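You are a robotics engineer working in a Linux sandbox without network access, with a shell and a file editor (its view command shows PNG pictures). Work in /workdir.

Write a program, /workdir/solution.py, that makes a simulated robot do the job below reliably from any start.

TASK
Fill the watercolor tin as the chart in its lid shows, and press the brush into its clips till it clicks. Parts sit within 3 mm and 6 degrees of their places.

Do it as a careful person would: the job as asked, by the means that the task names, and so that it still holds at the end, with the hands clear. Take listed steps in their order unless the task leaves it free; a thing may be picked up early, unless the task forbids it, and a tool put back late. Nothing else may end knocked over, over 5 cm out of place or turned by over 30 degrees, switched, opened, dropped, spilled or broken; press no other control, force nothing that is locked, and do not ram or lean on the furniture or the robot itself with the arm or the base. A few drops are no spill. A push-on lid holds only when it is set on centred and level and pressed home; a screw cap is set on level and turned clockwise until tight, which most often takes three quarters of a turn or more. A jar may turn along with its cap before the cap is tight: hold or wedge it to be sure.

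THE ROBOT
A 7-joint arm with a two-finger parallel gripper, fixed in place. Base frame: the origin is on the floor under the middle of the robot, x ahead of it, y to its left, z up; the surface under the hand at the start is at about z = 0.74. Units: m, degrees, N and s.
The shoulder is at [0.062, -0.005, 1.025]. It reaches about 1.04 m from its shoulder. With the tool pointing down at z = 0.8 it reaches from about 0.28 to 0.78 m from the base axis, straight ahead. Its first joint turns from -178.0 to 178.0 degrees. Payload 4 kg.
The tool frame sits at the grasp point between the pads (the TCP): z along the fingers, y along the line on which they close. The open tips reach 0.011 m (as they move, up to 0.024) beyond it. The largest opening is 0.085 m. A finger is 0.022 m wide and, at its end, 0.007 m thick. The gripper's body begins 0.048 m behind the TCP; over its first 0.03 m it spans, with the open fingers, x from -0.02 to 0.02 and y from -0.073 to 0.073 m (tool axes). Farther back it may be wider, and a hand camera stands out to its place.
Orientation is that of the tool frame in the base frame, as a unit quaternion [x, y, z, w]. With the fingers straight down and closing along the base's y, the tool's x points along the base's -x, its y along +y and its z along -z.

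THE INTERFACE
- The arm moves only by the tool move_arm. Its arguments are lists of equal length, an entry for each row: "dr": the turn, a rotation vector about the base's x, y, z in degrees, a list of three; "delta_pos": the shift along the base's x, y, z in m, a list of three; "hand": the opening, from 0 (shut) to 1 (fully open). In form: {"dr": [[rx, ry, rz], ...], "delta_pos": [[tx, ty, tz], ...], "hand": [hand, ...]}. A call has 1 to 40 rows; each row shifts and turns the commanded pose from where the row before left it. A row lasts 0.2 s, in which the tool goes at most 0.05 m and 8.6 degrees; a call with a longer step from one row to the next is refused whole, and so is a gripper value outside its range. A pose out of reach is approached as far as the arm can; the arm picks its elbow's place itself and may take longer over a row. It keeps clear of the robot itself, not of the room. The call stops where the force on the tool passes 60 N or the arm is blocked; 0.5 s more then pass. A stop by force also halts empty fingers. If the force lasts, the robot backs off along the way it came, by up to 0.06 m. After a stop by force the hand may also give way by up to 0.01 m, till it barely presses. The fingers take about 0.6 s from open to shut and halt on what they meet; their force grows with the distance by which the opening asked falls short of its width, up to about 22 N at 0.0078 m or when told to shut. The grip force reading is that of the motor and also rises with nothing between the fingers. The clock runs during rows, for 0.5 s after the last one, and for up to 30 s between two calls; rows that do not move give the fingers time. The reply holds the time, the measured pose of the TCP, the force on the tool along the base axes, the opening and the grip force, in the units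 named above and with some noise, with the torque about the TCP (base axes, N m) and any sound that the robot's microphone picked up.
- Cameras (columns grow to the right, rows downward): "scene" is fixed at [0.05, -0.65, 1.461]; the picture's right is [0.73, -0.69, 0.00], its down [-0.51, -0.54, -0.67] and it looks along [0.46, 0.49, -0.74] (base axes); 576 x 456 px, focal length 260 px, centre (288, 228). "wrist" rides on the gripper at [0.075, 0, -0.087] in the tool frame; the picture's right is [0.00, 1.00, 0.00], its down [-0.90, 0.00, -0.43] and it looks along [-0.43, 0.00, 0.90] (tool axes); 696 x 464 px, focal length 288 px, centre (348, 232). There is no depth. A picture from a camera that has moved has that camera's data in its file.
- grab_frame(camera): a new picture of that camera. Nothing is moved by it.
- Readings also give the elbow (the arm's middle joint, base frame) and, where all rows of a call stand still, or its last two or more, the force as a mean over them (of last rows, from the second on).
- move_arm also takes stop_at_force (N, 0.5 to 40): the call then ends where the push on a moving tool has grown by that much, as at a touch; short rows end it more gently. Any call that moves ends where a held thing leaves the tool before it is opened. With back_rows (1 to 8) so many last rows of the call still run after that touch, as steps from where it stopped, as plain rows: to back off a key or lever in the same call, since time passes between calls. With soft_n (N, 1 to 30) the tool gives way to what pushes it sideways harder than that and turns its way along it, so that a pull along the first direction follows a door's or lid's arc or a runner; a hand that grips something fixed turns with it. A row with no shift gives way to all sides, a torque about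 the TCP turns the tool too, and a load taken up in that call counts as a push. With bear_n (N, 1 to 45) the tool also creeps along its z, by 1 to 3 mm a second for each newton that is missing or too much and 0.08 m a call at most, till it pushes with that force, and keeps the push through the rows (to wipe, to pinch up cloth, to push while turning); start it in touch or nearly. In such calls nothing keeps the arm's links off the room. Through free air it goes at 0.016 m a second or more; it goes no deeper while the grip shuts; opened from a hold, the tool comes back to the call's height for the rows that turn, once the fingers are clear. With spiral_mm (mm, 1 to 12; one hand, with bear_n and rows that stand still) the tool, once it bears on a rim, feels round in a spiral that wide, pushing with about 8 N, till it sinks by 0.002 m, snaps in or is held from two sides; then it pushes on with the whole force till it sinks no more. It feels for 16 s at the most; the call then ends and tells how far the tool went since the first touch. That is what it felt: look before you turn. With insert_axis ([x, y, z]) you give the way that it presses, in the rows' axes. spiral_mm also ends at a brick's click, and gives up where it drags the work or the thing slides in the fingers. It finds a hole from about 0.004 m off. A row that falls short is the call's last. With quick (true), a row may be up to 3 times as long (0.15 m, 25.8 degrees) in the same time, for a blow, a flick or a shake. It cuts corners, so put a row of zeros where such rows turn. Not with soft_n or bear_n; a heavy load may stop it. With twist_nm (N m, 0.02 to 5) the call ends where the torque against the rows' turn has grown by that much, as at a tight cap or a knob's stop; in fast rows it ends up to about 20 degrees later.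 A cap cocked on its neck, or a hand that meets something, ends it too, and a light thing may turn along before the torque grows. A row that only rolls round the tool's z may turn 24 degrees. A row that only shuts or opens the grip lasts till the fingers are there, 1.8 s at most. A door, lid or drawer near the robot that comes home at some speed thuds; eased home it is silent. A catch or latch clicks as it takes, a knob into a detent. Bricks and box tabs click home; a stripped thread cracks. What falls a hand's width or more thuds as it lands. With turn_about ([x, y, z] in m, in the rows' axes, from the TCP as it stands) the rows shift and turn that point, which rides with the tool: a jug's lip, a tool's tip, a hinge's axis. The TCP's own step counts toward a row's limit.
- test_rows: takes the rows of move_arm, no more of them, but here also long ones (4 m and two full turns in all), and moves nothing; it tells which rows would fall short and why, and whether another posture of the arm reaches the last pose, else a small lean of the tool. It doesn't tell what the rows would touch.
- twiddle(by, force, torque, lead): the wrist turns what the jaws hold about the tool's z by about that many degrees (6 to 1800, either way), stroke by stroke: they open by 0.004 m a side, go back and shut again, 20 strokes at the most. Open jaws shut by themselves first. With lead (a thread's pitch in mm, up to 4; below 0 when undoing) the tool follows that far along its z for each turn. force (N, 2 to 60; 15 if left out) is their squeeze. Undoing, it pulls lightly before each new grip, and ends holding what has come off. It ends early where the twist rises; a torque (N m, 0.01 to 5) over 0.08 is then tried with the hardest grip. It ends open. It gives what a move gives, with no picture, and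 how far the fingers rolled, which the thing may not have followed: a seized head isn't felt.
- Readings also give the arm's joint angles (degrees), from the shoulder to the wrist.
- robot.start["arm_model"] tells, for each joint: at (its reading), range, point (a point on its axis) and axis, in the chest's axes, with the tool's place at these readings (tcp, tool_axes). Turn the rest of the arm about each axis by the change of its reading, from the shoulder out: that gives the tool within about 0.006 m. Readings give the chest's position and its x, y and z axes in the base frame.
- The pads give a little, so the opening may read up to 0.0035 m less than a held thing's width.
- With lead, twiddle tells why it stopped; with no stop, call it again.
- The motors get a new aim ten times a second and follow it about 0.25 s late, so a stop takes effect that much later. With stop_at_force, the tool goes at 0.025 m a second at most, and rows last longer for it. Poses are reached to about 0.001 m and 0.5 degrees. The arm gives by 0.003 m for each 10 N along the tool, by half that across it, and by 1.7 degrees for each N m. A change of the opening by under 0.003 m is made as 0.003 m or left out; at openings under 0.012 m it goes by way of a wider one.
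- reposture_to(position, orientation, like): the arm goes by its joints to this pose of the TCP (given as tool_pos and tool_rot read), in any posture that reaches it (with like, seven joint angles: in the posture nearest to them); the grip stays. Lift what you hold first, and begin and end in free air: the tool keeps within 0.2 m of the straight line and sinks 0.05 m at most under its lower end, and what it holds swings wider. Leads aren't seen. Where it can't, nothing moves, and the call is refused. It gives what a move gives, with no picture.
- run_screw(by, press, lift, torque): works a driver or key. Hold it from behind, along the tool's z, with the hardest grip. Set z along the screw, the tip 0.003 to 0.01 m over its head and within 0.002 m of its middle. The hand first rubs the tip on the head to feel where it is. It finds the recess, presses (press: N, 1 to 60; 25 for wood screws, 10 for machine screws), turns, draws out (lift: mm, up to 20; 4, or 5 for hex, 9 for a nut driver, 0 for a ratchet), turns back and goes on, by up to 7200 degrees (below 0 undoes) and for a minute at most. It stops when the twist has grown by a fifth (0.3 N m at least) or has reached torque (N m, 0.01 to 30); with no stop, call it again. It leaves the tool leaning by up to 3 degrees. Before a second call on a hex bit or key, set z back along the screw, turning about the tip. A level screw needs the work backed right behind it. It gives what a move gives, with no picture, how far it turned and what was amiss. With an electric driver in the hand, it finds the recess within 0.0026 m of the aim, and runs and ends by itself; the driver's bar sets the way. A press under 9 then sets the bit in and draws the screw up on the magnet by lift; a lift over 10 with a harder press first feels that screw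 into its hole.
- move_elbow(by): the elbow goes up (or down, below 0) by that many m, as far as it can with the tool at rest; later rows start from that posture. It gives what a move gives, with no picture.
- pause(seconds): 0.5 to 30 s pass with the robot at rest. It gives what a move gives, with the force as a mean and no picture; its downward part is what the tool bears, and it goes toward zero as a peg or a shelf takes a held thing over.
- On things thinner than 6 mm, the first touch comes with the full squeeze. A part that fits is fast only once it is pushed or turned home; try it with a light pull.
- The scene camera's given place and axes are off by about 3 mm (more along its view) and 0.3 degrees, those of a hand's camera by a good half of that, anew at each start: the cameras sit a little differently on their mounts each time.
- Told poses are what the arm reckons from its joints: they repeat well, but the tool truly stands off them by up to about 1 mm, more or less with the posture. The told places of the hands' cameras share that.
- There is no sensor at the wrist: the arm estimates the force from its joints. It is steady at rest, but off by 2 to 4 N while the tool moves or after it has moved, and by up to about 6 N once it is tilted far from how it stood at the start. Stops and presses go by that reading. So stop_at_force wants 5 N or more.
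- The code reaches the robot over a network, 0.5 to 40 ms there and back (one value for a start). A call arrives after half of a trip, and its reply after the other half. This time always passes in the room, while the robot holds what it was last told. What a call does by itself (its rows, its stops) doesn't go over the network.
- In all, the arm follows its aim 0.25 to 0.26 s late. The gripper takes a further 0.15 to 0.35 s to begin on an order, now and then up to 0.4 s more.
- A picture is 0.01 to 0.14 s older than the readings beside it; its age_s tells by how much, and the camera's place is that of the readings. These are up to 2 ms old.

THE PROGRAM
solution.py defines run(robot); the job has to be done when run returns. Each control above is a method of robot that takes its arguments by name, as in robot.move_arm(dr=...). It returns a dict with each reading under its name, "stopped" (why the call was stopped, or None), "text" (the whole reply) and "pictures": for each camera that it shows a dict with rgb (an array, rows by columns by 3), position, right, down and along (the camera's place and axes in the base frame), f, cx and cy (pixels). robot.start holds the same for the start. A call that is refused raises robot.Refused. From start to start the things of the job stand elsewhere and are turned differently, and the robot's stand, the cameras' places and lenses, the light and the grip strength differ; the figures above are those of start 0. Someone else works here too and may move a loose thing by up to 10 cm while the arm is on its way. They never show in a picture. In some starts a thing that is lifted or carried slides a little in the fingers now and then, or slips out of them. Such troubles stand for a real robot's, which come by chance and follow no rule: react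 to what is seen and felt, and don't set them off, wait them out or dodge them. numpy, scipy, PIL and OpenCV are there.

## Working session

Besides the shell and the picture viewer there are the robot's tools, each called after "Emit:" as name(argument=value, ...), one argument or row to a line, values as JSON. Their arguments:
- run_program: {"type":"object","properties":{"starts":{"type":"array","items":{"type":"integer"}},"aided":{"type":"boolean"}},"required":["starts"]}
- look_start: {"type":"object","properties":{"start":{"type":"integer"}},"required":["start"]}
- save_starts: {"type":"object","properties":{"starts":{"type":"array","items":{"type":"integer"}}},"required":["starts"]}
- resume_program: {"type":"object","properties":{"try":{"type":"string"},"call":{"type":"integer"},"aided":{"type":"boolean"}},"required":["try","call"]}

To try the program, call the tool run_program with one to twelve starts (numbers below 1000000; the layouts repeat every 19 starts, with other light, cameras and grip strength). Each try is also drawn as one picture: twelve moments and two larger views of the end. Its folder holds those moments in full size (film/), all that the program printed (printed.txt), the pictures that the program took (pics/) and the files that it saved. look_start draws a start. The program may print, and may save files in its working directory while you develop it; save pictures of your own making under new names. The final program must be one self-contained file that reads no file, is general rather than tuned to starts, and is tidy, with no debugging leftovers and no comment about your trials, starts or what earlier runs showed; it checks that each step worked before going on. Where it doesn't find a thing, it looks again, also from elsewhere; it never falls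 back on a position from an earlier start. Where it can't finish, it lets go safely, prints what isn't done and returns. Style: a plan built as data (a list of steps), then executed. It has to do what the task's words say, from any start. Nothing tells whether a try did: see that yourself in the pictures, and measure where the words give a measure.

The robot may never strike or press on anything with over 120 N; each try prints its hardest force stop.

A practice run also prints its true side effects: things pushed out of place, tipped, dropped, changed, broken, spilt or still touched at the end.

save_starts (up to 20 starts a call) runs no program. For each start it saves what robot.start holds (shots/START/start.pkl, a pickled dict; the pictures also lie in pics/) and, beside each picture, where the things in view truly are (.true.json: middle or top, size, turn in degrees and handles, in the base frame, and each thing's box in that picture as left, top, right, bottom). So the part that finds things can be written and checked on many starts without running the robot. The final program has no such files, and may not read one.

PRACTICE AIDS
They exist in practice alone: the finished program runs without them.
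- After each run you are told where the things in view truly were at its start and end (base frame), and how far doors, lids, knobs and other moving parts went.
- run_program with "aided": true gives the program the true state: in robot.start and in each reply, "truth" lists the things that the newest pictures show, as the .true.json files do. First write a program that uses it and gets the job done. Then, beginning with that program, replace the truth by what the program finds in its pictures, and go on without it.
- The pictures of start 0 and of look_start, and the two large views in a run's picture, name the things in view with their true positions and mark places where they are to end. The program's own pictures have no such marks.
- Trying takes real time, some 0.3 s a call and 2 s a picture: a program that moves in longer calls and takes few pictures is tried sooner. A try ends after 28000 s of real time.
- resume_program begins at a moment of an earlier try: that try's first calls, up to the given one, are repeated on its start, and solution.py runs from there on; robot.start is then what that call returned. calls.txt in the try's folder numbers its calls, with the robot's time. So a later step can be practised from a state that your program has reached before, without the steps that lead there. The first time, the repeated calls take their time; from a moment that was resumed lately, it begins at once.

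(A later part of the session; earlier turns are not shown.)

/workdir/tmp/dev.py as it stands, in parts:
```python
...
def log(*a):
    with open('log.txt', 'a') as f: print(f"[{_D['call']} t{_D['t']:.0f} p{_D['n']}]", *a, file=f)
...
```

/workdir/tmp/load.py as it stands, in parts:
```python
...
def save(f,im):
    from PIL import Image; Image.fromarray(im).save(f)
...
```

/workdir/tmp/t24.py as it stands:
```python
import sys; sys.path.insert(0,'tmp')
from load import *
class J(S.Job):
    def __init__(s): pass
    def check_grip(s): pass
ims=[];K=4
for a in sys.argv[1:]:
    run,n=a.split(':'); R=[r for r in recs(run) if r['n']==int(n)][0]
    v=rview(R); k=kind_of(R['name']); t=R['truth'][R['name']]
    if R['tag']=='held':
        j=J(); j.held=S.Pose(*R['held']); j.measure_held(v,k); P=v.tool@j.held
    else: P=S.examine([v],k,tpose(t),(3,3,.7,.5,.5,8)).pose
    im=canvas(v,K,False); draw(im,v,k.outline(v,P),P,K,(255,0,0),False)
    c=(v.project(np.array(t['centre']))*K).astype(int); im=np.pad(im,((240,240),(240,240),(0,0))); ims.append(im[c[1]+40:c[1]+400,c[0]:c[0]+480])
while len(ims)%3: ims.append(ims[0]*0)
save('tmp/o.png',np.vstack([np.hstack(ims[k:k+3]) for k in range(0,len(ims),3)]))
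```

```bash
cd /workdir && cat > tmp/sum.sh <<'E'
for d in runs/$1_start*; do echo "--- ${d#*start}" $(grep -E "lower|held change|ASIDE|==|SETBACK|STRAY|SEARCH|TIN LOST|in_place . \w+ False|left the" $d/log.txt | awk '/==/{printf "|%s:", substr($5,1,3) (substr($6,1,1)=="l"?"S":"")} /ASIDE/{printf " A"} /SEARCH/{printf " ?"} /left the/{printf " SLIP"} /STRAY/{printf " STRAY-%s",$5} /TIN LOST/{printf " TINLOST"} /False/&&/in_place/{printf " NOTIN"} /SETBACK/{printf " [%s %s %s %s]",$6,$7,$8,$9} /held change/{h=1} /lower/{if(h) printf " %s", $5; h=0}' | cut -c1-700); done
E
bash tmp/sum.sh 013; for s in 28 32; do grep -A22 "== yellow lift" runs/013_start$s/log.txt | grep -v joints | cut -c1-210 | head -18; grep "in_place . sponge" runs/013_start$s/log.txt | cut -c1-200; done; head -14 runs/013_start23/log.txt | cut -c1-200
```

```text
--- 23 |whi: A 2.0 0.7|yel: A 2.2 0.8|ora: 0.8|red: 0.5|pin: 4.2 0.8|pur: 1.1|blu: 0.8|tea: A 3.4 1.3|gre: 1.5|bro: 0.8|gre: 1.1|bla: 0.5|yelS: A 0.1 -1.0|sma: 0.1|wat: 1.1
--- 26 |whi: A 2.4 1.2|yel: A 1.4 2.1|ora: 2.7|red: 4.2 0.9|pin: 1.2|pur: 0.1|blu: 0.1|tea: -0.1|gre: 0.9|bro: -0.2|gre: A 1.1 0.4|bla: 0.2|yelS: -1.1|sma: 1.0|wat: 0.5
--- 27 |whi: 0.6|yel: 1.0|ora: 3.9 0.8|red: 0.4|pin: 0.5|pur: 0.8|blu: 1.2|tea: 1.0|gre: 1.0|bro: 0.4|gre: 0.6|bla: 0.6|yelS: A -0.7 -0.9|sma: 0.7|wat: 0.4
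--- 28 |whi: [is not between the]|whi: ? 2.3|yel: 1.1|ora: 2.9|red: 1.1|pin: 1.4|pur: A 1.2 1.1|blu: 1.2|tea: A 1.0 2.0|gre: A 1.6 1.6|bro: 1.3|gre: 1.4|bla: 0.7|yelS: A 0.5 0.6|sma: 0.2|wat: 1.1
--- 29 |whi: 1.2|yel: A 2.0 1.6|ora: 0.9|red: 4.3 3.5 1.2|pin: 1.2|pur: 4.3 0.9|blu: 1.1|tea: 1.3|gre: A 1.0 1.3|bro: 0.9|gre: 4.5 1.4|bla: 1.2|yelS: -0.4|sma: 0.3|wat: 0.4
--- 31 |whi: 1.1|yel: 1.0|ora: [is not between the]|ora: ? A 1.5 0.7|red: 0.5|pin: 0.8|pur: 0.5|blu: 1.0|tea: A 1.0 1.0|gre: 0.9|bro: 0.6|gre: 0.6|bla: A 1.4 0.6|yelS: -0.1|sma: A 0.8 0.3|wat: 0.4
--- 32 |whi: 0.7|yel: 1.4|ora: 1.4|red: 1.1|pin: 1.2|pur: 2.1|blu: A 0.9 1.3|tea: 1.4|gre: 1.1|bro: [is not between the]|bro: ? 1.2|gre: 1.0|bla: 0.8|yelS: SLIP SLIP [arm was stopped: stopped]|yelS: ? SLIP SLIP [arm was stopped: stopped]|yelS: ? SLIP SLIP [arm was stopped: stopped]|yelS: ? SLIP SLIP SLIP [arm was stopped: stopped]|yelS: ? SLIP SLIP SLIP [arm was stopped: stopped]|sma: 0.7|wat: 0.3
--- 33 |whi: 0.1|yel: A 1.7 1.5|ora: 0.4|red: A 0.5 0.8|pin: [is not between the]|pin: ? 1.6|pur: 1.0|blu: 1.1|tea: A 1.2 1.4|gre: 1.3|bro: 0.7|gre: 1.2|bla: 1.0|yelS: A 0.8 1.1|sma: 0.2|wat: 0.5
[305 t400 p69] == yellow lifting sponge
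[305 t400 p69]   grasp [270, 41, 0, 0, 0, 0.006] r 0.901 room 62.8 cpu 0.1
[307 t404 p70]   seen [676.6 653.4 749.5] 121.4 q 0.96 truth ([0.677, 0.654, 0.749], -59.0, 0) mis False
[307 t404 p70]   grasp [270, 41, 0, 0, 0, 0.006] r 0.901 room 62.9 cpu 0.1
[311 t410 p70]   lower -0.8 drift [-0.1 -0.2] F -0.7
[313 t412 p70]   ASIDE
[315 t416 p71]   held change [-0.   0.3 -2. ] [-0.2 -0.   0. ] gap 0.0299 mid [606.8 386.9 779.4] truth ([0.607, 0.387, 0.779], -70.0, 0)
[317 t419 p71]   lower 0.5 drift [ 0.5 -0.3] F 2.1
[319 t421 p71]   grasp [0, 0, 0, 0, 0, 0.006] r 0.671 room 55.5 cpu 0.0
[321 t424 p72]   seen [608.4 386.3 749. ] 109.9 q 0.65 truth ([0.608, 0.387, 0.749], -70.0, 0) mis False
[321 t424 p72]   grasp [0, 0, 0, 0, 0, 0.006] r 0.672 room 55.0 cpu 0.0
[325 t430 p72]   lower -0.5 drift [ 0.4 -0.1] F -2.2
[329 t436 p73]   held change [-1.9 -0.1 -3.4] [-0.2 -0.3  0. ] gap 0.0245 mid [555.8  55.7 778.6] truth ([0.555, 0.057, 0.782], -90.0, 0)
[332 t440 p73]   lower 0.6 drift [ 0.2 -0.1] F 0.6
[337 t444 p75]   in_place 2 sponge True [-2.3  0.1  2.2] [0.5 2.7 0.1] q 0.79 mis 0 truth ([0.556, 0.059, 0.757], -90.0, 10) yellow
[337 t444 p75] == small mixing cup
[337 t444 p75]   grasp [285, 0, 0, 0, 0, 0.006] r 0.456 room 600.0 cpu 0.0
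[339 t448 p76]   seen [ 458.2 -231.9  749.1] 42.4 q 0.99 truth ([0.458, -0.232, 0.749], 133.0, 0) mis False
[337 t444 p75]   in_place 2 sponge True [-2.3  0.1  2.2] [0.5 2.7 0.1] q 0.79 mis 0 truth ([0.556, 0.059, 0.757], -90.0, 10) yellow
[366 t478 p85]   in_place 6 sponge True [-1.2  0.3  0.6] [ 0.8  2.8 -0.6] q 0.78 mis 0 truth ([0.556, 0.059, 0.757], -90.0, 10) yellow
[401 t518 p93]   in_place 6 sponge True [-1.2  0.3  0.5] [ 0.8  3.2 -0.5] q 0.89 mis 0 truth ([0.556, 0.059, 0.757], -90.0, 10) yellow
[287 t377 p65] == yellow lifting sponge
[287 t377 p65]   grasp [270, 10, 0, 0, 0, 0.006] r 0.746 room 19.4 cpu 0.0
[289 t382 p66]   seen [643.8 461.6 749.3] 139.5 q 0.86 truth ([0.644, 0.462, 0.749], -41.0, 0) mis False
[289 t382 p66]   grasp [270, 10, 0, 0, 0, 0.006] r 0.746 room 18.9 cpu 0.0
[292 t387 p66]   lower -1.3 drift [0.3 0.1] F 1.6
[294 t389 p66]     STOP row 3: the held thing left the tool None [0.3, 0.6, 0.5] [0.6414, 0.4592, 0.8032]
[294 t389 p66]   SETBACK the arm was stopped: stopped in row 3: the held thing left the tool; the commanded pose is now the measured one
[296 t391 p66] == yellow lifting sponge
[296 t391 p66]   SEARCH [0.64327706 0.46136779 0.77235438]
[298 t393 p67]   grasp [270, 10, 0, 0, 0, 0.006] r 0.745 room 19.2 cpu 0.0
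[300 t396 p68]   seen [643.8 461.1 749.2] 139.5 q 0.8 truth ([0.644, 0.461, 0.749], -41.0, 0) mis False
[300 t396 p68]   grasp [270, 10, 0, 0, 0, 0.006] r 0.745 room 18.8 cpu 0.0
[304 t402 p68]   lower -0.1 drift [0.1 0.2] F 1.4
[306 t404 p68]     STOP row 3: the held thing left the tool None [-0.1, 1.5, 0.9] [0.6413, 0.4588, 0.8052]
[306 t404 p68]   SETBACK the arm was stopped: stopped in row 3: the held thing left the tool; the commanded pose is now the measured one
[308 t406 p68] == yellow lifting sponge
[308 t406 p68]   SEARCH [0.64333093 0.46109937 0.77311376]
[310 t408 p69]   grasp [270, 5, 0, 0, 0, 0.006] r 0.737 room 18.9 cpu 0.0
[379 t495 p84]   in_place 6 sponge True [ 1.2 -0.1  1.6] [ 0.2 -2.6 -0.8] q 0.66 mis 0 truth ([0.634, 0.453, 0.749], -43.0, 0) yellow
[414 t535 p92]   in_place 6 sponge True [ 0.6 -0.2 -1.5] [-0.1 -0.6 -0.7] q 0.72 mis 0 truth ([0.634, 0.453, 0.749], -43.0, 0) yellow
[28 t34 p13] survey tin [609.5 246.  740. ] [-88.4   0.    0. ] cal [-1.8 -0.8 -2.7] [-0.2 -0.  -0.1] [154. 143. 131.] loose 15 missing []
[28 t34 p13] == white watercolor pan
[28 t34 p13]   grasp [260, 10, 0, 0, 0.003, 0.006] r 0.755 room 2.1 cpu 0.1
[30 t50 p14]   seen [811.2  93.  747.7] 99.4 q 1.0 truth ([0.811, 0.093, 0.747], -81.0, 0) mis 0.02
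[30 t50 p14]   grasp [260, 10, 0, 0, 0.003, 0.006] r 0.756 room 2.4 cpu 0.1
[36 t57 p14]   lower 0.2 drift [-0.   0.1] F -1.1
[38 t64 p14]   ASIDE
[40 t66 p15]   held change [-0.2 -0.4 -1.6] [-1.1  0.1 -0.1] gap 0.026 mid [724.1  29.  778. ] truth ([0.725, 0.029, 0.779], -96.0, 7)
[42 t69 p15]   lower 2.0 drift [0.3 0.7] F 1.1
[44 t72 p15]   grasp [0, 0, 0, 0, 0, 0.006] r 0.663 room 17.1 cpu 0.0
[46 t75 p16]   seen [725.8  29.  747.7] 85.1 q 1.0 truth ([0.726, 0.03, 0.747], -95.0, 0) mis 0.01
[46 t75 p16]   grasp [0, 0, 0, 0, 0, 0.006] r 0.665 room 16.0 cpu 0.0
[50 t81 p16]   lower -0.6 drift [0.3 0.2] F -3.2
[54 t88 p17]   held change [ 0.6 -0.   0.7] [-0.1  0.4 -0. ] gap 0.0381 mid [647.2 366.2 782.5] truth ([0.647, 0.366, 0.781], -88.0, 0)
```

```bash
cd /workdir && awk '$1>=291 && $1<=345' runs/013_start32/moves.txt | sed 's/\[[^]]*\]//2' | cut -c1-110 | awk '{print}' | head -42; echo; awk '$1>=311 && $1<=314 || $1>=325 && $1<=333' runs/013_start28/moves.txt | sed 's/\[[^]]*\]//2'; grep -A75 "== yellow lift" runs/013_start32/log.txt | grep -E "grasp|STOP|ASIDE" | cut -c1-150 | uniq | tail -14
```

```text
291 384.8 3 [0.6418, 0.459, 0.797]  0.0479 0.1 [0.4, 2.5, 0.4]
292 386.7 7 [0.6421, 0.4593, 0.7711]  0.0479 0.1 [-0.3, 0.8, 1.6]
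293 387.9 1 [0.6418, 0.4592, 0.7724]  0.0262 13.5 [-0.9, 0.3, 3.3]
294 389.0 3 [0.6414, 0.4592, 0.8032]  0.029 0.1 [0.3, 0.6, 0.5]
295 390.1 1 [0.6415, 0.4591, 0.8031]  0.036 0.0 [0.5, 0.8, 0.4]
296 391.2 3 [0.6409, 0.4591, 0.84]  0.036 0.2 [0.5, 1.4, 1.2]
297 393.3 5 [0.5431, 0.3807, 0.8938]  0.0851 0.0 [0.3, -0.2, 1.5]
299 396.0 5 [0.641, 0.4583, 0.842]  0.0563 0.1 [0.7, 0.9, 1.9]
301 397.8 2 [0.6413, 0.4593, 0.842]  0.0483 0.1 [0.4, 1.1, 1.7]
302 398.9 3 [0.641, 0.4586, 0.7969]  0.0483 0.2 [-1.1, 0.4, 1.1]
303 399.8 2 [0.6421, 0.4583, 0.7978]  0.0483 0.2 [-1.3, 0.4, 0.6]
304 401.7 7 [0.6418, 0.4589, 0.7723]  0.0483 0.1 [-0.4, 2.8, 1.4]
305 402.8 1 [0.6421, 0.4589, 0.7737]  0.0297 10.9 [-2.2, 2.0, 5.2]
306 403.8 3 [0.6413, 0.4588, 0.8052]  0.0287 0.0 [-0.1, 1.5, 0.9]
307 404.9 1 [0.6413, 0.4589, 0.8053]  0.036 0.0 [-0.1, 1.6, 1.1]
308 406.0 3 [0.6411, 0.4589, 0.8396]  0.036 0.1 [0.0, 1.8, 1.1]
309 408.1 5 [0.5435, 0.3808, 0.8937]  0.0851 0.2 [0.3, 0.7, 1.2]
311 411.0 6 [0.6371, 0.4543, 0.841]  0.0563 0.1 [-0.8, 0.8, 1.9]
313 412.3 2 [0.6373, 0.4543, 0.8415]  0.0483 0.0 [-0.9, 0.6, 1.5]
314 413.4 3 [0.6379, 0.454, 0.7967]  0.0483 0.1 [-0.8, 0.6, 1.1]
315 415.3 7 [0.638, 0.4542, 0.7702]  0.0483 0.0 [-0.9, 1.5, 1.1]
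316 416.6 1 [0.6381, 0.4542, 0.7713]  0.0255 11.3 [-1.2, 1.5, 3.2]
317 417.4 3 [0.6381, 0.4541, 0.8037]  0.0287 0.0 [-2.1, 1.4, -0.3]
318 418.6 1 [0.638, 0.4541, 0.8034]  0.0357 0.0 [-1.6, 1.5, 0.0]
319 419.7 3 [0.638, 0.454, 0.8399]  0.0357 0.0 [-0.1, 0.8, 0.1]
320 422.0 6 [0.5419, 0.3788, 0.8939]  0.0851 0.1 [0.7, 1.0, -1.0]
322 425.1 6 [0.6375, 0.455, 0.8415]  0.0563 0.0 [-1.1, 1.3, 0.6]
324 426.3 2 [0.6375, 0.4549, 0.8418]  0.0483 0.1 [-1.1, 1.0, 0.7]
325 427.4 3 [0.6379, 0.455, 0.7968]  0.0483 0.0 [-1.0, 1.2, 0.5]
326 428.4 2 [0.6388, 0.4547, 0.7971]  0.0483 0.0 [-0.9, 1.1, 0.8]
327 430.3 7 [0.6386, 0.4546, 0.7715]  0.0483 0.1 [-0.2, 2.2, 1.6]
328 432.2 1 [0.6387, 0.4549, 0.772]  0.0297 4.4 [0.2, 1.5, 1.1]
329 433.2 3 [0.6388, 0.4549, 0.8039]  0.029 0.1 [-0.3, 0.1, 1.2]
330 434.3 1 [0.6389, 0.455, 0.8041]  0.036 0.1 [-0.2, 0.0, 1.0]
331 435.4 3 [0.6383, 0.455, 0.8403]  0.036 0.0 [0.2, 0.1, 1.6]
332 437.8 6 [0.5421, 0.3788, 0.8952]  0.0851 0.1 [0.4, 0.8, 0.7]
334 440.6 6 [0.6341, 0.4507, 0.8414]  0.0563 0.1 [-1.5, -0.1, 1.1]
336 442.4 2 [0.6341, 0.4507, 0.8419]  0.0483 0.0 [-1.6, 0.3, 1.5]
337 443.5 3 [0.6342, 0.451, 0.7969]  0.0483 0.1 [-0.3, 1.3, 0.8]
338 444.4 2 [0.6355, 0.4504, 0.797]  0.0483 0.0 [-0.3, 1.3, 1.1]
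339 445.3 2 [0.6344, 0.451, 0.797]  0.0483 0.0 [0.0, 1.0, 1.4]
340 447.2 7 [0.6344, 0.451, 0.7712]  0.0483 0.0 [0.9, 2.0, 0.9]

311 409.9 7 [0.6664, 0.6471, 0.7674]  0.0479 0.0 [0.4, 1.2, -0.7]
312 411.2 1 [0.6661, 0.6473, 0.7688]  0.0304 2.6 [0.4, 0.4, 1.2]
313 412.4 3 [0.6668, 0.6469, 0.7999]  0.0299 2.1 [0.5, -0.2, -1.6]
314 415.9 13 [0.5958, 0.3828, 0.7993]  0.0299 2.1 [1.0, 0.9, -0.8]
325 430.1 7 [0.6088, 0.3862, 0.7707]  0.042 0.1 [-0.2, 1.4, -2.2]
326 431.6 1 [0.6083, 0.387, 0.771]  0.0245 2.9 [0.3, 1.9, -2.1]
327 432.7 3 [0.6079, 0.3867, 0.8039]  0.0245 2.9 [-1.2, 1.3, -0.4]
328 436.4 16 [0.5556, 0.0575, 0.8037]  0.0245 2.6 [0.3, 0.7, -0.9]
330 437.5 2 [0.5544, 0.0599, 0.8072]  0.0245 2.7 [-0.1, 1.5, -0.3]
331 438.4 2 [0.5557, 0.0599, 0.8076]  0.0245 2.5 [0.4, 0.8, 0.0]
332 440.3 7 [0.5558, 0.0597, 0.7802]  0.0245 3.6 [-0.2, 1.1, 0.6]
333 441.4 1 [0.5559, 0.0597, 0.779]  0.0372 0.1 [0.3, 2.0, -0.9]
[317 t417 p70]     STOP row 3: the held thing left the tool None [-2.1, 1.4, -0.3] [0.6381, 0.4541, 0.8037]
[321 t422 p71]   grasp [270, 5, 0, 0, 0, 0.006] r 0.738 room 18.7 cpu 0.0
[323 t425 p72]   grasp [270, 5, 0, 0, 0, 0.006] r 0.739 room 17.9 cpu 0.0
[328 t432 p72]     STOP row 1: the held thing left the tool None [0.2, 1.5, 1.1] [0.6387, 0.4549, 0.772]
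[329 t433 p72]     STOP row 3: the held thing left the tool None [-0.3, 0.1, 1.2] [0.6388, 0.4549, 0.8039]
[333 t438 p73]   grasp [270, 5, 0, 0, 0, 0.006] r 0.733 room 19.3 cpu 0.0
[335 t441 p74]   grasp [270, 5, 0, 0, 0, 0.006] r 0.734 room 17.9 cpu 0.0
[341 t449 p74]     STOP row 1: the held thing left the tool None [0.6, 2.0, 0.5] [0.6345, 0.451, 0.7713]
[342 t450 p74]     STOP row 3: the held thing left the tool None [0.1, 1.2, 0.3] [0.6344, 0.4509, 0.8045]
[344 t452 p74]   grasp [330, 10, 0, 0.005, 0, 0.006] r 0.773 room 152.9 cpu 0.0
[346 t459 p75]   grasp [285, 10, 0, 0.005, 0, 0.006] r 0.772 room 152.8 cpu 0.0
[379 t495 p84]   grasp [0, 0, 0, 0, 0, 0.006] r 0.576 room 129.3 cpu 0.0
[381 t500 p85]   grasp [0, 0, 0, 0, 0, 0.006] r 0.576 room 125.3 cpu 0.0
[399 t520 p86]     STOP None snap [-3.4, -0.1, 13.4] [0.6096, 0.1302, 0.7791]
```

```bash
cd /workdir && ls runs/013_start32/pics | wc -l; python3 tmp/t24.py 013_start28:72 013_start28:73 013_start28:74 013_start28:75 013_start28:81 013_start28:82
```

```text
188
```

View /workdir/tmp/o.png

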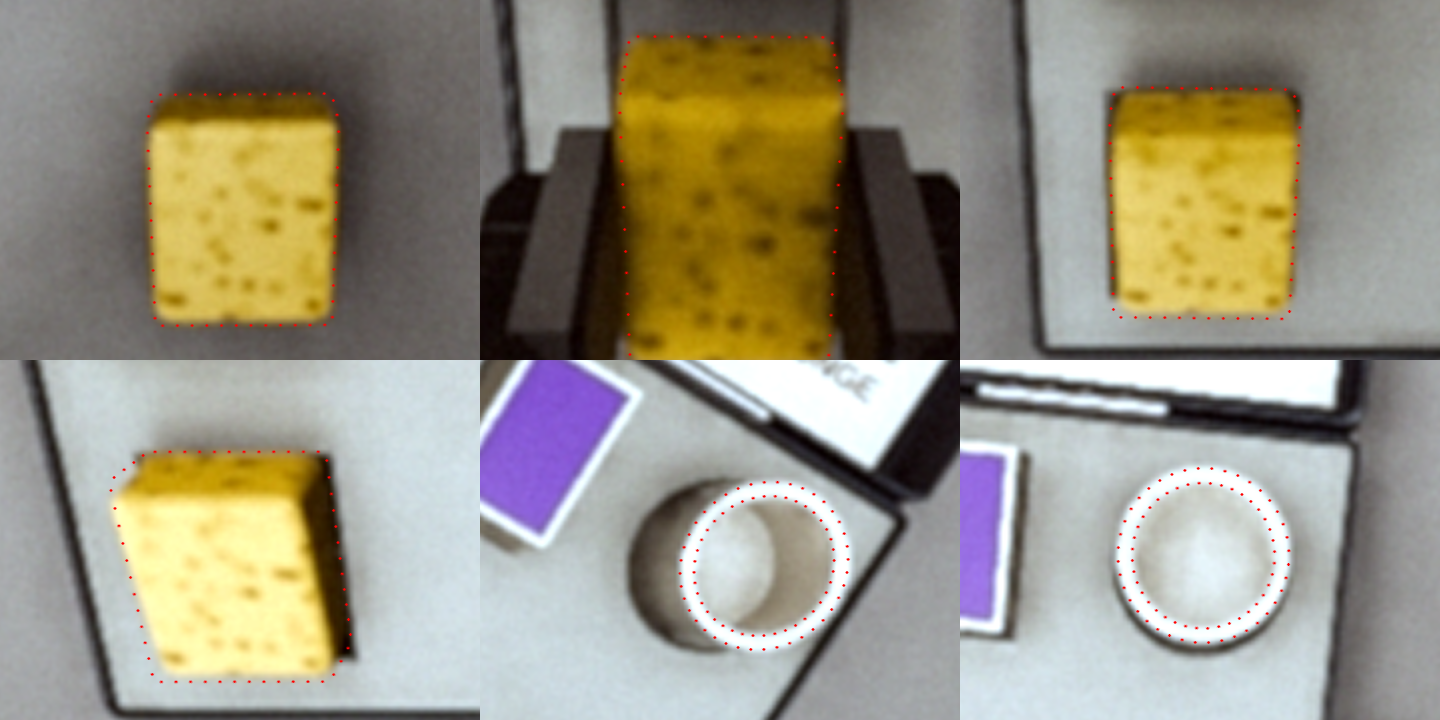

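```bash
cd /workdir && sed -n 290,296p runs/013_start32/calls.txt | cut -c1-150; cat > solution.py <<'E'
import numpy as np
from PIL import Image
def run(robot):
    def mv(dz,op,n=1):
        o=robot.move_arm(dr=[[0,0,0]]*n,delta_pos=[[0,0,dz/n]]*n,hand=[op/0.085]*n)
        print(dz,op,n,'t',o['t'],o['finger_gap'],o['grasp_force'],o['force'],o['tool_pos'][2],str(o['stopped'])[:45]); return o
    k=[0]
    def pic():
        o=robot.grab_frame(camera='wrist'); Image.fromarray(o['pictures']['wrist']['rgb'][180:400,240:460]).resize((440,440)).save(f'p{k[0]}.png'); k[0]+=1
        print('   ',[(t['centre'],t['size'],t['yaw'],t['tilt']) for t in o['truth'] if 'sponge' in t['name']])
    pic()
    mv(0,.029); pic(); mv(0,.029,3); pic(); mv(0.01,.029,3); pic(); mv(-0.01,.029,3); mv(0,.048)
    for op in (.037,.033,.029,.025,.021): mv(0,op); mv(0,op,2)
    pic(); mv(0.02,.021,3); pic()
E
```

```text
290 383.6 s move_arm
291 384.8 s move_arm
292 386.7 s move_arm
293 387.9 s move_arm
294 389.0 s move_arm
295 390.1 s move_arm
296 391.2 s move_arm
```

Emit:
resume_program(
  try="013_start32",
  call=292,
  aided=true,
)

```text
start 32: the program ran to its end; ended at 408 s after 22 calls; force stops 0; side effects: wc sponge is still touched; picture: runs/014_start32/film.png
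truly, at the start (base frame, m): watercolor tin middle [0.613, 0.101, 0.75], turned -83.0 degrees; teal watercolor pan middle [0.393, 0.201, 0.747], turned 178.0 degrees; red watercolor pan middle [0.445, 0.433, 0.747], turned 76.0 degrees; black watercolor pan middle [0.649, 0.387, 0.747], turned -52.0 degrees; yellow watercolor pan middle [0.412, 0.372, 0.747], turned 105.0 degrees; pink watercolor pan middle [0.574, 0.423, 0.747], turned 101.0 degrees; brown watercolor pan middle [0.689, 0.328, 0.747], turned 5.0 degrees; green watercolor pan middle [0.394, -0.156, 0.747], turned 58.0 degrees; white watercolor pan middle [0.646, -0.331, 0.747], turned 5.0 degrees; purple watercolor pan middle [0.44, 0.002, 0.747], turned 54.0 degrees; orange watercolor pan middle [0.529, -0.337, 0.747], turned -178.0 degrees; grey watercolor pan middle [0.681, -0.112, 0.747], turned -73.0 degrees; blue watercolor pan middle [0.813, -0.076, 0.747], turned 78.0 degrees; small mixing cup middle [0.732, -0.389, 0.749], turned -167.0 degrees; yellow lifting sponge middle [0.644, 0.462, 0.749], turned -41.0 degrees; watercolor brush middle [0.607, -0.19, 0.754], turned -107.0 degrees
truly, at the end (base frame, m): watercolor tin middle [0.613, 0.1, 0.75], turned -83.0 degrees; teal watercolor pan middle [0.562, 0.177, 0.753], turned -83.0 degrees; red watercolor pan middle [0.652, 0.118, 0.753], turned 97.0 degrees; black watercolor pan middle [0.579, 0.039, 0.753], turned 97.0 degrees; yellow watercolor pan middle [0.643, 0.188, 0.753], turned 98.0 degrees; pink watercolor pan middle [0.657, 0.083, 0.753], turned 97.0 degrees; brown watercolor pan middle [0.571, 0.108, 0.753], turned 97.0 degrees; green watercolor pan middle [0.566, 0.143, 0.753], turned 97.0 degrees; white watercolor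 pan middle [0.639, 0.223, 0.753], turned 97.0 degrees; purple watercolor pan middle [0.661, 0.05, 0.753], turned -83.0 degrees; orange watercolor pan middle [0.648, 0.153, 0.753], turned -83.0 degrees; grey watercolor pan middle [0.575, 0.073, 0.753], turned 97.0 degrees; blue watercolor pan middle [0.558, 0.212, 0.753], turned 97.0 degrees; small mixing cup middle [0.732, -0.389, 0.749], turned -167.0 degrees; yellow lifting sponge middle [0.643, 0.46, 0.77], turned -40.0 degrees; watercolor brush middle [0.607, -0.19, 0.754], turned -107.0 degrees
    [([0.644, 0.462, 0.749], [0.036, 0.03, 0.018], -41.0, 0)]
0 0.029 1 t 389.0 0.0304 2.7 [0.0, 0.5, 1.4] 0.7718 stopped in row 1: the held thing left the too
    [([0.644, 0.461, 0.749], [0.036, 0.03, 0.018], -41.0, 1)]
0 0.029 3 t 390.2 0.0301 2.4 [-0.2, 0.5, 1.3] 0.7718 None
    [([0.644, 0.461, 0.749], [0.036, 0.03, 0.018], -40.0, 1)]
0.01 0.029 3 t 391.4 0.0301 2.0 [0.2, 0.7, 0.4] 0.7817 None
    [([0.643, 0.461, 0.759], [0.036, 0.03, 0.018], -40.0, 1)]
-0.01 0.029 3 t 392.6 0.0301 2.0 [0.8, 1.5, 1.5] 0.7719 None
0 0.048 1 t 393.7 0.0476 0.1 [0.5, 1.3, 1.4] 0.7718 None
0 0.037 1 t 394.8 0.0367 0.0 [0.6, 1.5, 1.6] 0.7718 None
0 0.037 2 t 395.7 0.0367 0.1 [0.6, 1.5, 1.7] 0.7719 None
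0 0.033 1 t 396.9 0.0336 1.0 [0.6, 1.4, 2.4] 0.7722 None
0 0.033 2 t 397.8 0.0333 1.2 [0.7, 1.3, 2.5] 0.7722 None
0 0.029 1 t 399.7 0.0311 4.3 [0.0, 0.9, 1.2] 0.7723 stopped in row 1: the held thing left the too
0 0.029 2 t 400.6 0.0301 2.6 [-0.4, 0.9, 1.5] 0.7722 None
0 0.025 1 t 402.5 0.028 8.2 [-0.1, 1.0, 2.3] 0.7727 None
0 0.025 2 t 404.2 0.0273 4.7 [0.5, 1.5, 1.7] 0.7725 None
0 0.021 1 t 405.8 0.0245 8.2 [0.4, 1.2, 1.9] 0.7727 None
0 0.021 2 t 406.7 0.0245 8.5 [0.4, 1.2, 1.7] 0.7727 None
    [([0.643, 0.46, 0.749], [0.036, 0.03, 0.018], -40.0, 1)]
0.02 0.021 3 t 407.9 0.0245 7.7 [0.3, 1.7, 1.2] 0.7933 None
    [([0.643, 0.46, 0.77], [0.036, 0.03, 0.018], -40.0, 1)]
```

```bash
cd /workdir && ls src tmp runs && cat build.sh && wc -l src/* && cat src/1_*.py src/2_*.py
```

```text
runs:
002_start1
003_start0
004_start0
004_start1
005_start0
006_start12
006_start16
006_start2
006_start4
006_start7
006_start9
008_start4
009_start0
010_start19
010_start20
010_start21
010_start22
010_start23
010_start24
011_start20
011_start25
012_start21
012_start23
012_start26
012_start28
012_start30
012_start31
013_start23
013_start26
013_start27
013_start28
013_start29
013_start31
013_start32
013_start33
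014_start32

src:
1_geometry.py
2_things.py
3_vision.py
4_finding.py
5_arm.py
6_table.py
7_job.py

tmp:
S.py
a.png
b.png
ba.pkl
ba.py
cc.py
col.pkl
det.pkl
dev.py
ed.py
fc.py
fv.py
ip.txt
load.py
m_scene_0.png
m_scene_12.png
m_scene_18.png
m_scene_6.png
m_wrist_0.png
m_wrist_12.png
m_wrist_18.png
m_wrist_6.png
mm.py
mont.py
o.png
o.txt
r2.py
rect.py
src_v12
stats.py
sum.sh
t1.py
t10.py
t11.py
t12.py
t13.py
t14.py
t15.py
t16.py
t17.py
t18.py
t19.py
t2.py
t20.py
t21.py
t22.py
t23.py
t24.py
t25.py
t26.py
t27.py
t28.py
t3.py
t4.py
t5.py
t6.py
t7.py
t8.py
t9.py
#!/bin/bash
cd /workdir
if [ "$1" = clean ]; then cat src/[0-9]*.py > solution.py; else cat src/[0-9]*.py tmp/dev.py > solution.py; [ -n "$1" ] && echo "$1" >> solution.py; fi
python3 -c "import ast;ast.parse(open('solution.py').read())" && wc -l solution.py
  149 src/1_geometry.py
  156 src/2_things.py
  143 src/3_vision.py
  214 src/4_finding.py
  150 src/5_arm.py
  215 src/6_table.py
  374 src/7_job.py
 1401 total
"""Fills a watercolor tin as the chart in its lid shows and clicks the brush into its clips.

The wrist camera surveys the table and reads the chart. The job is then built as a list
of steps, one for each part. A step looks at its part from close by, picks it up, measures
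the held part and the tin in one picture, lowers the part into its place and checks it.

Lengths are in metres and angles in degrees. Heights of things count from the table top.
"""
import contextlib
import copy
import functools
import itertools
import math
from dataclasses import dataclass, field, replace

import cv2
import numpy as np
from scipy.ndimage import map_coordinates
from scipy.optimize import linear_sum_assignment
from scipy.spatial.transform import Rotation

MM = 0.001
UP = np.array([0.0, 0.0, 1.0])
TABLE_Z = 0.74


class Setback(Exception):
    """A stage did not work out, so its step has to begin again."""


# ---------------------------------------------------------------- geometry

def wrap(angle, period=360.0):
    return (angle + period / 2) % period - period / 2


def turn(yaw=0.0, pitch=0.0, roll=0.0):
    return Rotation.from_euler("ZYX", [yaw, pitch, roll], degrees=True).as_matrix()


def least_turn(a, b):
    """The smallest rotation that takes the unit vector a to b."""
    axis = np.cross(a, b)
    sine = np.linalg.norm(axis)
    return Rotation.from_rotvec(axis * math.atan2(sine, np.dot(a, b)) / max(sine, 1e-12))


class Pose:
    """A place and a turn; `a @ b` is the pose b given in the frame of a."""

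    def __init__(self, p=(0.0, 0.0, 0.0), R=None):
        self.p = np.array(p, float)
        self.R = np.eye(3) if R is None else np.array(R, float)

    def __matmul__(self, other):
        return Pose(self.p + self.R @ other.p, self.R @ other.R)

    def inverse(self):
        return Pose(-self.p @ self.R, self.R.T)

    def carry(self, points):
        return np.asarray(points) @ self.R.T + self.p

    def local(self, points):
        return (np.asarray(points) - self.p) @ self.R

    def shifted(self, shift):
        return Pose(self.p + shift, self.R)

    def turn_to(self, other):
        return Rotation.from_matrix(other.R @ self.R.T).as_rotvec(degrees=True)

    @property
    def yaw(self):
        return math.degrees(math.atan2(self.R[1, 0], self.R[0, 0]))

    @property
    def tilt(self):
        return math.degrees(math.acos(min(1.0, abs(self.R[2, 2]))))


def flat(x, y, z, yaw=0.0):
    return Pose((x, y, z), turn(yaw))


def apart(a, b):
    """The level distance of two poses."""
    return float(np.linalg.norm(a.p[:2] - b.p[:2]))


def grid(xs, ys, zs):
    return np.array(list(itertools.product(xs, ys, zs)), float)


@dataclass
class Box:
    """A block that stands on its pose."""
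    pose: Pose
    size: tuple

    def corners(self, margin=0.0):
        x, y, z = self.size
        x, y = x / 2 + margin, y / 2 + margin
        return self.pose.carry(grid((-x, x), (-y, y), (0.0, z + margin)))

    def distance(self, points):
        local = self.pose.local(points)
        local[..., :2] = np.abs(local[..., :2])
        over = local - np.multiply(self.size, (0.5, 0.5, 1.0))
        return np.linalg.norm(np.maximum(over, 0), axis=-1) + np.minimum(over.max(axis=-1), 0)


# An outline is an array of edges, each a point and a direction. Seen from the camera,
# the brighter side of an edge lies to its left.

def stroke(a, b, count, span=0.8):
    a, b = np.array(a, float), np.array(b, float)
    along = 0.5 + span / 2 * np.linspace(-1, 1, count)[:, None]
    return np.stack([a + along * (b - a), np.tile((b - a) / np.linalg.norm(b - a), (count, 1))], 1)


def rectangle(x, y, z, length, width, count, span=0.75):
    corners = [(x + i * length / 2, y + j * width / 2, z)
               for i, j in ((1, -1), (1, 1), (-1, 1), (-1, -1))]
    return np.concatenate([stroke(corners[k - 1], corners[k], count, span) for k in range(4)])


def circle(x, y, z, radius, count):
    angle = (np.arange(count) + 0.5) * 2 * np.pi / count
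    cos, sin, zero = np.cos(angle), np.sin(angle), np.zeros(count)
    return np.stack([np.c_[x + radius * cos, y + radius * sin, zero + z], np.c_[-sin, cos, zero]], 1)


def dark_inside(outline):
    return outline * np.array([1.0, -1.0])[:, None]


def silhouette(vertices, view, pose):
    """The outline of a convex body as the view sees it."""
    pixels = view.project(pose.carry(vertices))
    hull = cv2.convexHull(pixels.astype(np.float32), clockwise=True, returnPoints=False)[:, 0]
    strokes = []
    for a, b in zip(hull, np.roll(hull, -1)):
        count = min(12, int(np.linalg.norm(pixels[a] - pixels[b]) / 3))
        if count:
            strokes.append(stroke(vertices[a], vertices[b], count, 1 - 1 / count))
    return np.concatenate(strokes) if strokes else np.empty((0, 2, 3))


# ---------------------------------------------------------------- the hand

FULL_OPENING = 0.085
FINGER_WIDTH = 0.022
FINGER_THICKNESS = 0.007
PAD_LENGTH = 0.0375
CAMERA_MOUNT = Pose((0.0753, 0.0, -0.0882), np.array(
    [[0.0, -0.9026, -0.4304], [1.0, 0.0, 0.0], [0.0, -0.4304, 0.9026]]))


def tip_reach(gap):
    """How far the finger tips stand beyond the TCP; they swing on links as they close."""
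    return math.sqrt(0.0575 ** 2 - (gap / 2 - 0.0055) ** 2) - 0.033


def hand_blocks(gap):
    """The pads, fingers, links and body as blocks: x from, to, y from, to, z from, to."""
    half, tip = gap / 2, tip_reach(gap)
    side = [(-0.011, 0.011, half, half + FINGER_THICKNESS, tip - PAD_LENGTH, tip),
            (-0.008, 0.008, half + 0.005, half + 0.017, tip - 0.045, tip - 0.012),
            (-0.015, 0.015, half + 0.003, half + 0.030, tip - 0.062, tip - 0.042),
            (-0.018, 0.018, 0.012, half + 0.032, -0.070, tip - 0.050)]
    mirrored = [(x0, x1, -y1, -y0, z0, z1) for x0, x1, y0, y1, z0, z1 in side]
    return side + mirrored + [(-0.020, 0.020, -0.073, 0.073, -0.078, -0.052)]


def pad_outline(gap):
    """The edges along which the pads stand dark against the table."""
    tip, edge, rounding = tip_reach(gap), FINGER_WIDTH / 2, 0.004
    inner, outer, root = gap / 2 + 0.00064, gap / 2 + FINGER_THICKNESS, tip - PAD_LENGTH - 0.0004
    pad = np.concatenate([
        stroke((edge, inner, tip - rounding), (edge, outer, tip - rounding), 8, 0.5),
        stroke((-edge, inner, tip), (edge, inner, tip), 10, 0.55),
        stroke((-edge, inner, root), (-edge, inner, tip), 16, 0.75),
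        stroke((-edge, inner + 0.004, root), (-edge, inner, root), 4, 0.5)])
    return np.concatenate([pad, dark_inside(pad * (1, -1, 1))])


# ---------------------------------------------------------------- the things of the job
# The tin's x runs along the rows toward the cup, its y toward the hinge. Each part's
# frame lies as the tin's when the part is in its place; the jaws close along its y.

TRAY_Z, FLOOR_Z, CHART_Z, CLIP_Z = 0.0123, 0.0053, 0.004, 0.012
TRAY_SIZE = (0.2817, 0.1394)
TIN_SIZE = (0.286, 0.144)
LID_Y = 0.146
COLUMNS_X = [-0.118 + 0.035 * k for k in range(6)]
ROW_Y, END_X, BRUSH_X = 0.041, 0.111, -0.0303
SWATCH_SIZE = (0.0279, 0.034)
SWATCHES = [(x, y) for y in (0.1839, 0.1183) for x in COLUMNS_X]
PAN_RIM = 0.0015
PAINT = grid(np.linspace(-0.008, 0.008, 5), np.linspace(-0.013, 0.013, 7), [0.015])
HANDLE = (-0.0905, 0.0502)
BRISTLES_X = 0.0686
SPONGE_PROFILE = [(0.0018, 0.0), (0.0, 0.003), (0.0, 0.018)]


def pan_outline(view, pose):
    """Both edges of the white rim. From afar blur widens it, and white paint merges with it."""
    rim = max(PAN_RIM, 2.5 * np.linalg.norm(view.camera.p - pose.p) / view.focal)
    outer, middle, inner, paint = (rectangle(0, 0, 0.015, 0.0246 + extra, 0.0366 + extra, 10)
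                                   for extra in (rim, 0, -rim, -0.006))
    middle, paint = pose.carry(middle[:, 0]), pose.carry(paint[:, 0])
    if rim > PAN_RIM and np.median(view.read("white", middle) - view.read("white", paint)) < 0.03:
        if np.ptp(view.colour(paint)) < 0.35:
            return outer
    return np.concatenate([outer, dark_inside(inner)])


def cup_outline(view, pose):
    return np.concatenate([circle(0, 0, 0.018, 0.018, 40),
                           dark_inside(circle(0, 0, 0.018, 0.015, 40))])


def sponge_outline(view, pose):
    """A block with rounded edges, which the jaws squash to their gap."""
    halves = np.array([0.018, 0.015, 0.009])
    across = np.abs(view.tool.R[:, 1] @ pose.R).argmax()
    halves[across] = min(halves[across], view.gap / 2 - 0.0005)
    layers = [grid((-x, x), (-y, y), [z]) for inset, z in SPONGE_PROFILE for x, y in [halves[:2] - inset]]
    return silhouette(np.concatenate(layers), view, pose)


def brush_outline(view, pose):
    """The sides and ends of the red handle, and the root of the bristles beyond the ferrule."""
    _, y, z = pose.local(view.camera.p) - (0.0, 0.0, 0.005)
    facing = Pose((0.0, 0.0, 0.005), turn(roll=math.degrees(math.atan2(-y, z))))
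    butt, ferrule = HANDLE
    edges = [stroke((butt + 0.011, -0.0048, 0), (ferrule, -0.0048, 0), 20, 0.95),
             stroke((ferrule, 0.0048, 0), (butt + 0.011, 0.0048, 0), 20, 0.95),
             stroke((butt, 0.002, 0.0018), (butt, -0.002, 0.0018), 6, 0.5),
             stroke((ferrule, -0.003, 0.0046), (ferrule, 0.003, 0.0046), 8),
             stroke((BRISTLES_X, 0.003, 0.004), (BRISTLES_X, -0.003, 0.004), 6)]
    edges = np.concatenate(edges)
    return np.stack([facing.carry(edges[:, 0]), edges[:, 1] @ facing.R.T], 1)


@dataclass(frozen=True)
class Kind:
    name: str
    size: tuple
    squeeze: float      # how much less than its width the jaws are asked to open
    tips_at: float      # the height of the finger tips over its foot in a grip
    channel: str        # what sets it off in a picture
    outline: object


PAN = Kind("pan", (0.026, 0.038, 0.015), 0.038, 0.0065, "white", pan_outline)
SPONGE = Kind("sponge", (0.036, 0.030, 0.018), 0.007, 0.0075, "yellow", sponge_outline)
CUP = Kind("cup", (0.036, 0.036, 0.018), 0.004, 0.0075, "white", cup_outline)
BRUSH = Kind("brush", (0.180, 0.010, 0.010), 0.010, 0.0025, "red", brush_outline)


@dataclass(eq=False)
class Sighting:
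    kind: Kind
    pose: Pose
    quality: float = 1.0
    colours: list = field(default_factory=list)
    mottle: float = 0.0
    stray: bool = False     # it lies on the tin, not on the table

    def unlike(self, swatch):
        return np.percentile([mismatch(colour, swatch) for colour in self.colours], 30)

    @property
    def middle(self):
        return self.pose.carry((0.0, 0.0, self.kind.size[2] / 2))

    @property
    def box(self):
        return Box(self.pose, self.kind.size)


def tin_outline(view, pose):
    wells = [rectangle(x, y, TRAY_Z, 0.029, 0.041, 4) for x in COLUMNS_X for y in (ROW_Y, -ROW_Y)]
    wells += [rectangle(END_X, -ROW_Y, TRAY_Z, 0.039, 0.033, 4), circle(END_X, ROW_Y, TRAY_Z, 0.0196, 16)]
    swatches = [rectangle(x, y, CHART_Z, *SWATCH_SIZE, 3) for x, y in SWATCHES]
    return np.concatenate([rectangle(0, 0, TRAY_Z, *TRAY_SIZE, 40, 0.95),
                           dark_inside(np.concatenate(wells + swatches))])


def tin_box(tin):
    """The tin with its open lid."""
    return Box(tin @ Pose((0, LID_Y / 2, 0)), (TIN_SIZE[0], TIN_SIZE[1] + LID_Y, TRAY_Z))


def tin_blocks(tin):
    """The tray, the lid's floor and its three outer walls."""
    (length, width), wall = TIN_SIZE, 0.004
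    blocks = [(0, 0, length, width + wall, TRAY_Z), (0, LID_Y, length, width, CHART_Z),
              (0, LID_Y + (width - wall) / 2, length, wall, TRAY_Z)]
    blocks += [(side * (length - wall) / 2, LID_Y, wall, width, TRAY_Z) for side in (1, -1)]
    return [Box(tin @ Pose((x, y, 0)), size) for x, y, *size in blocks]
```

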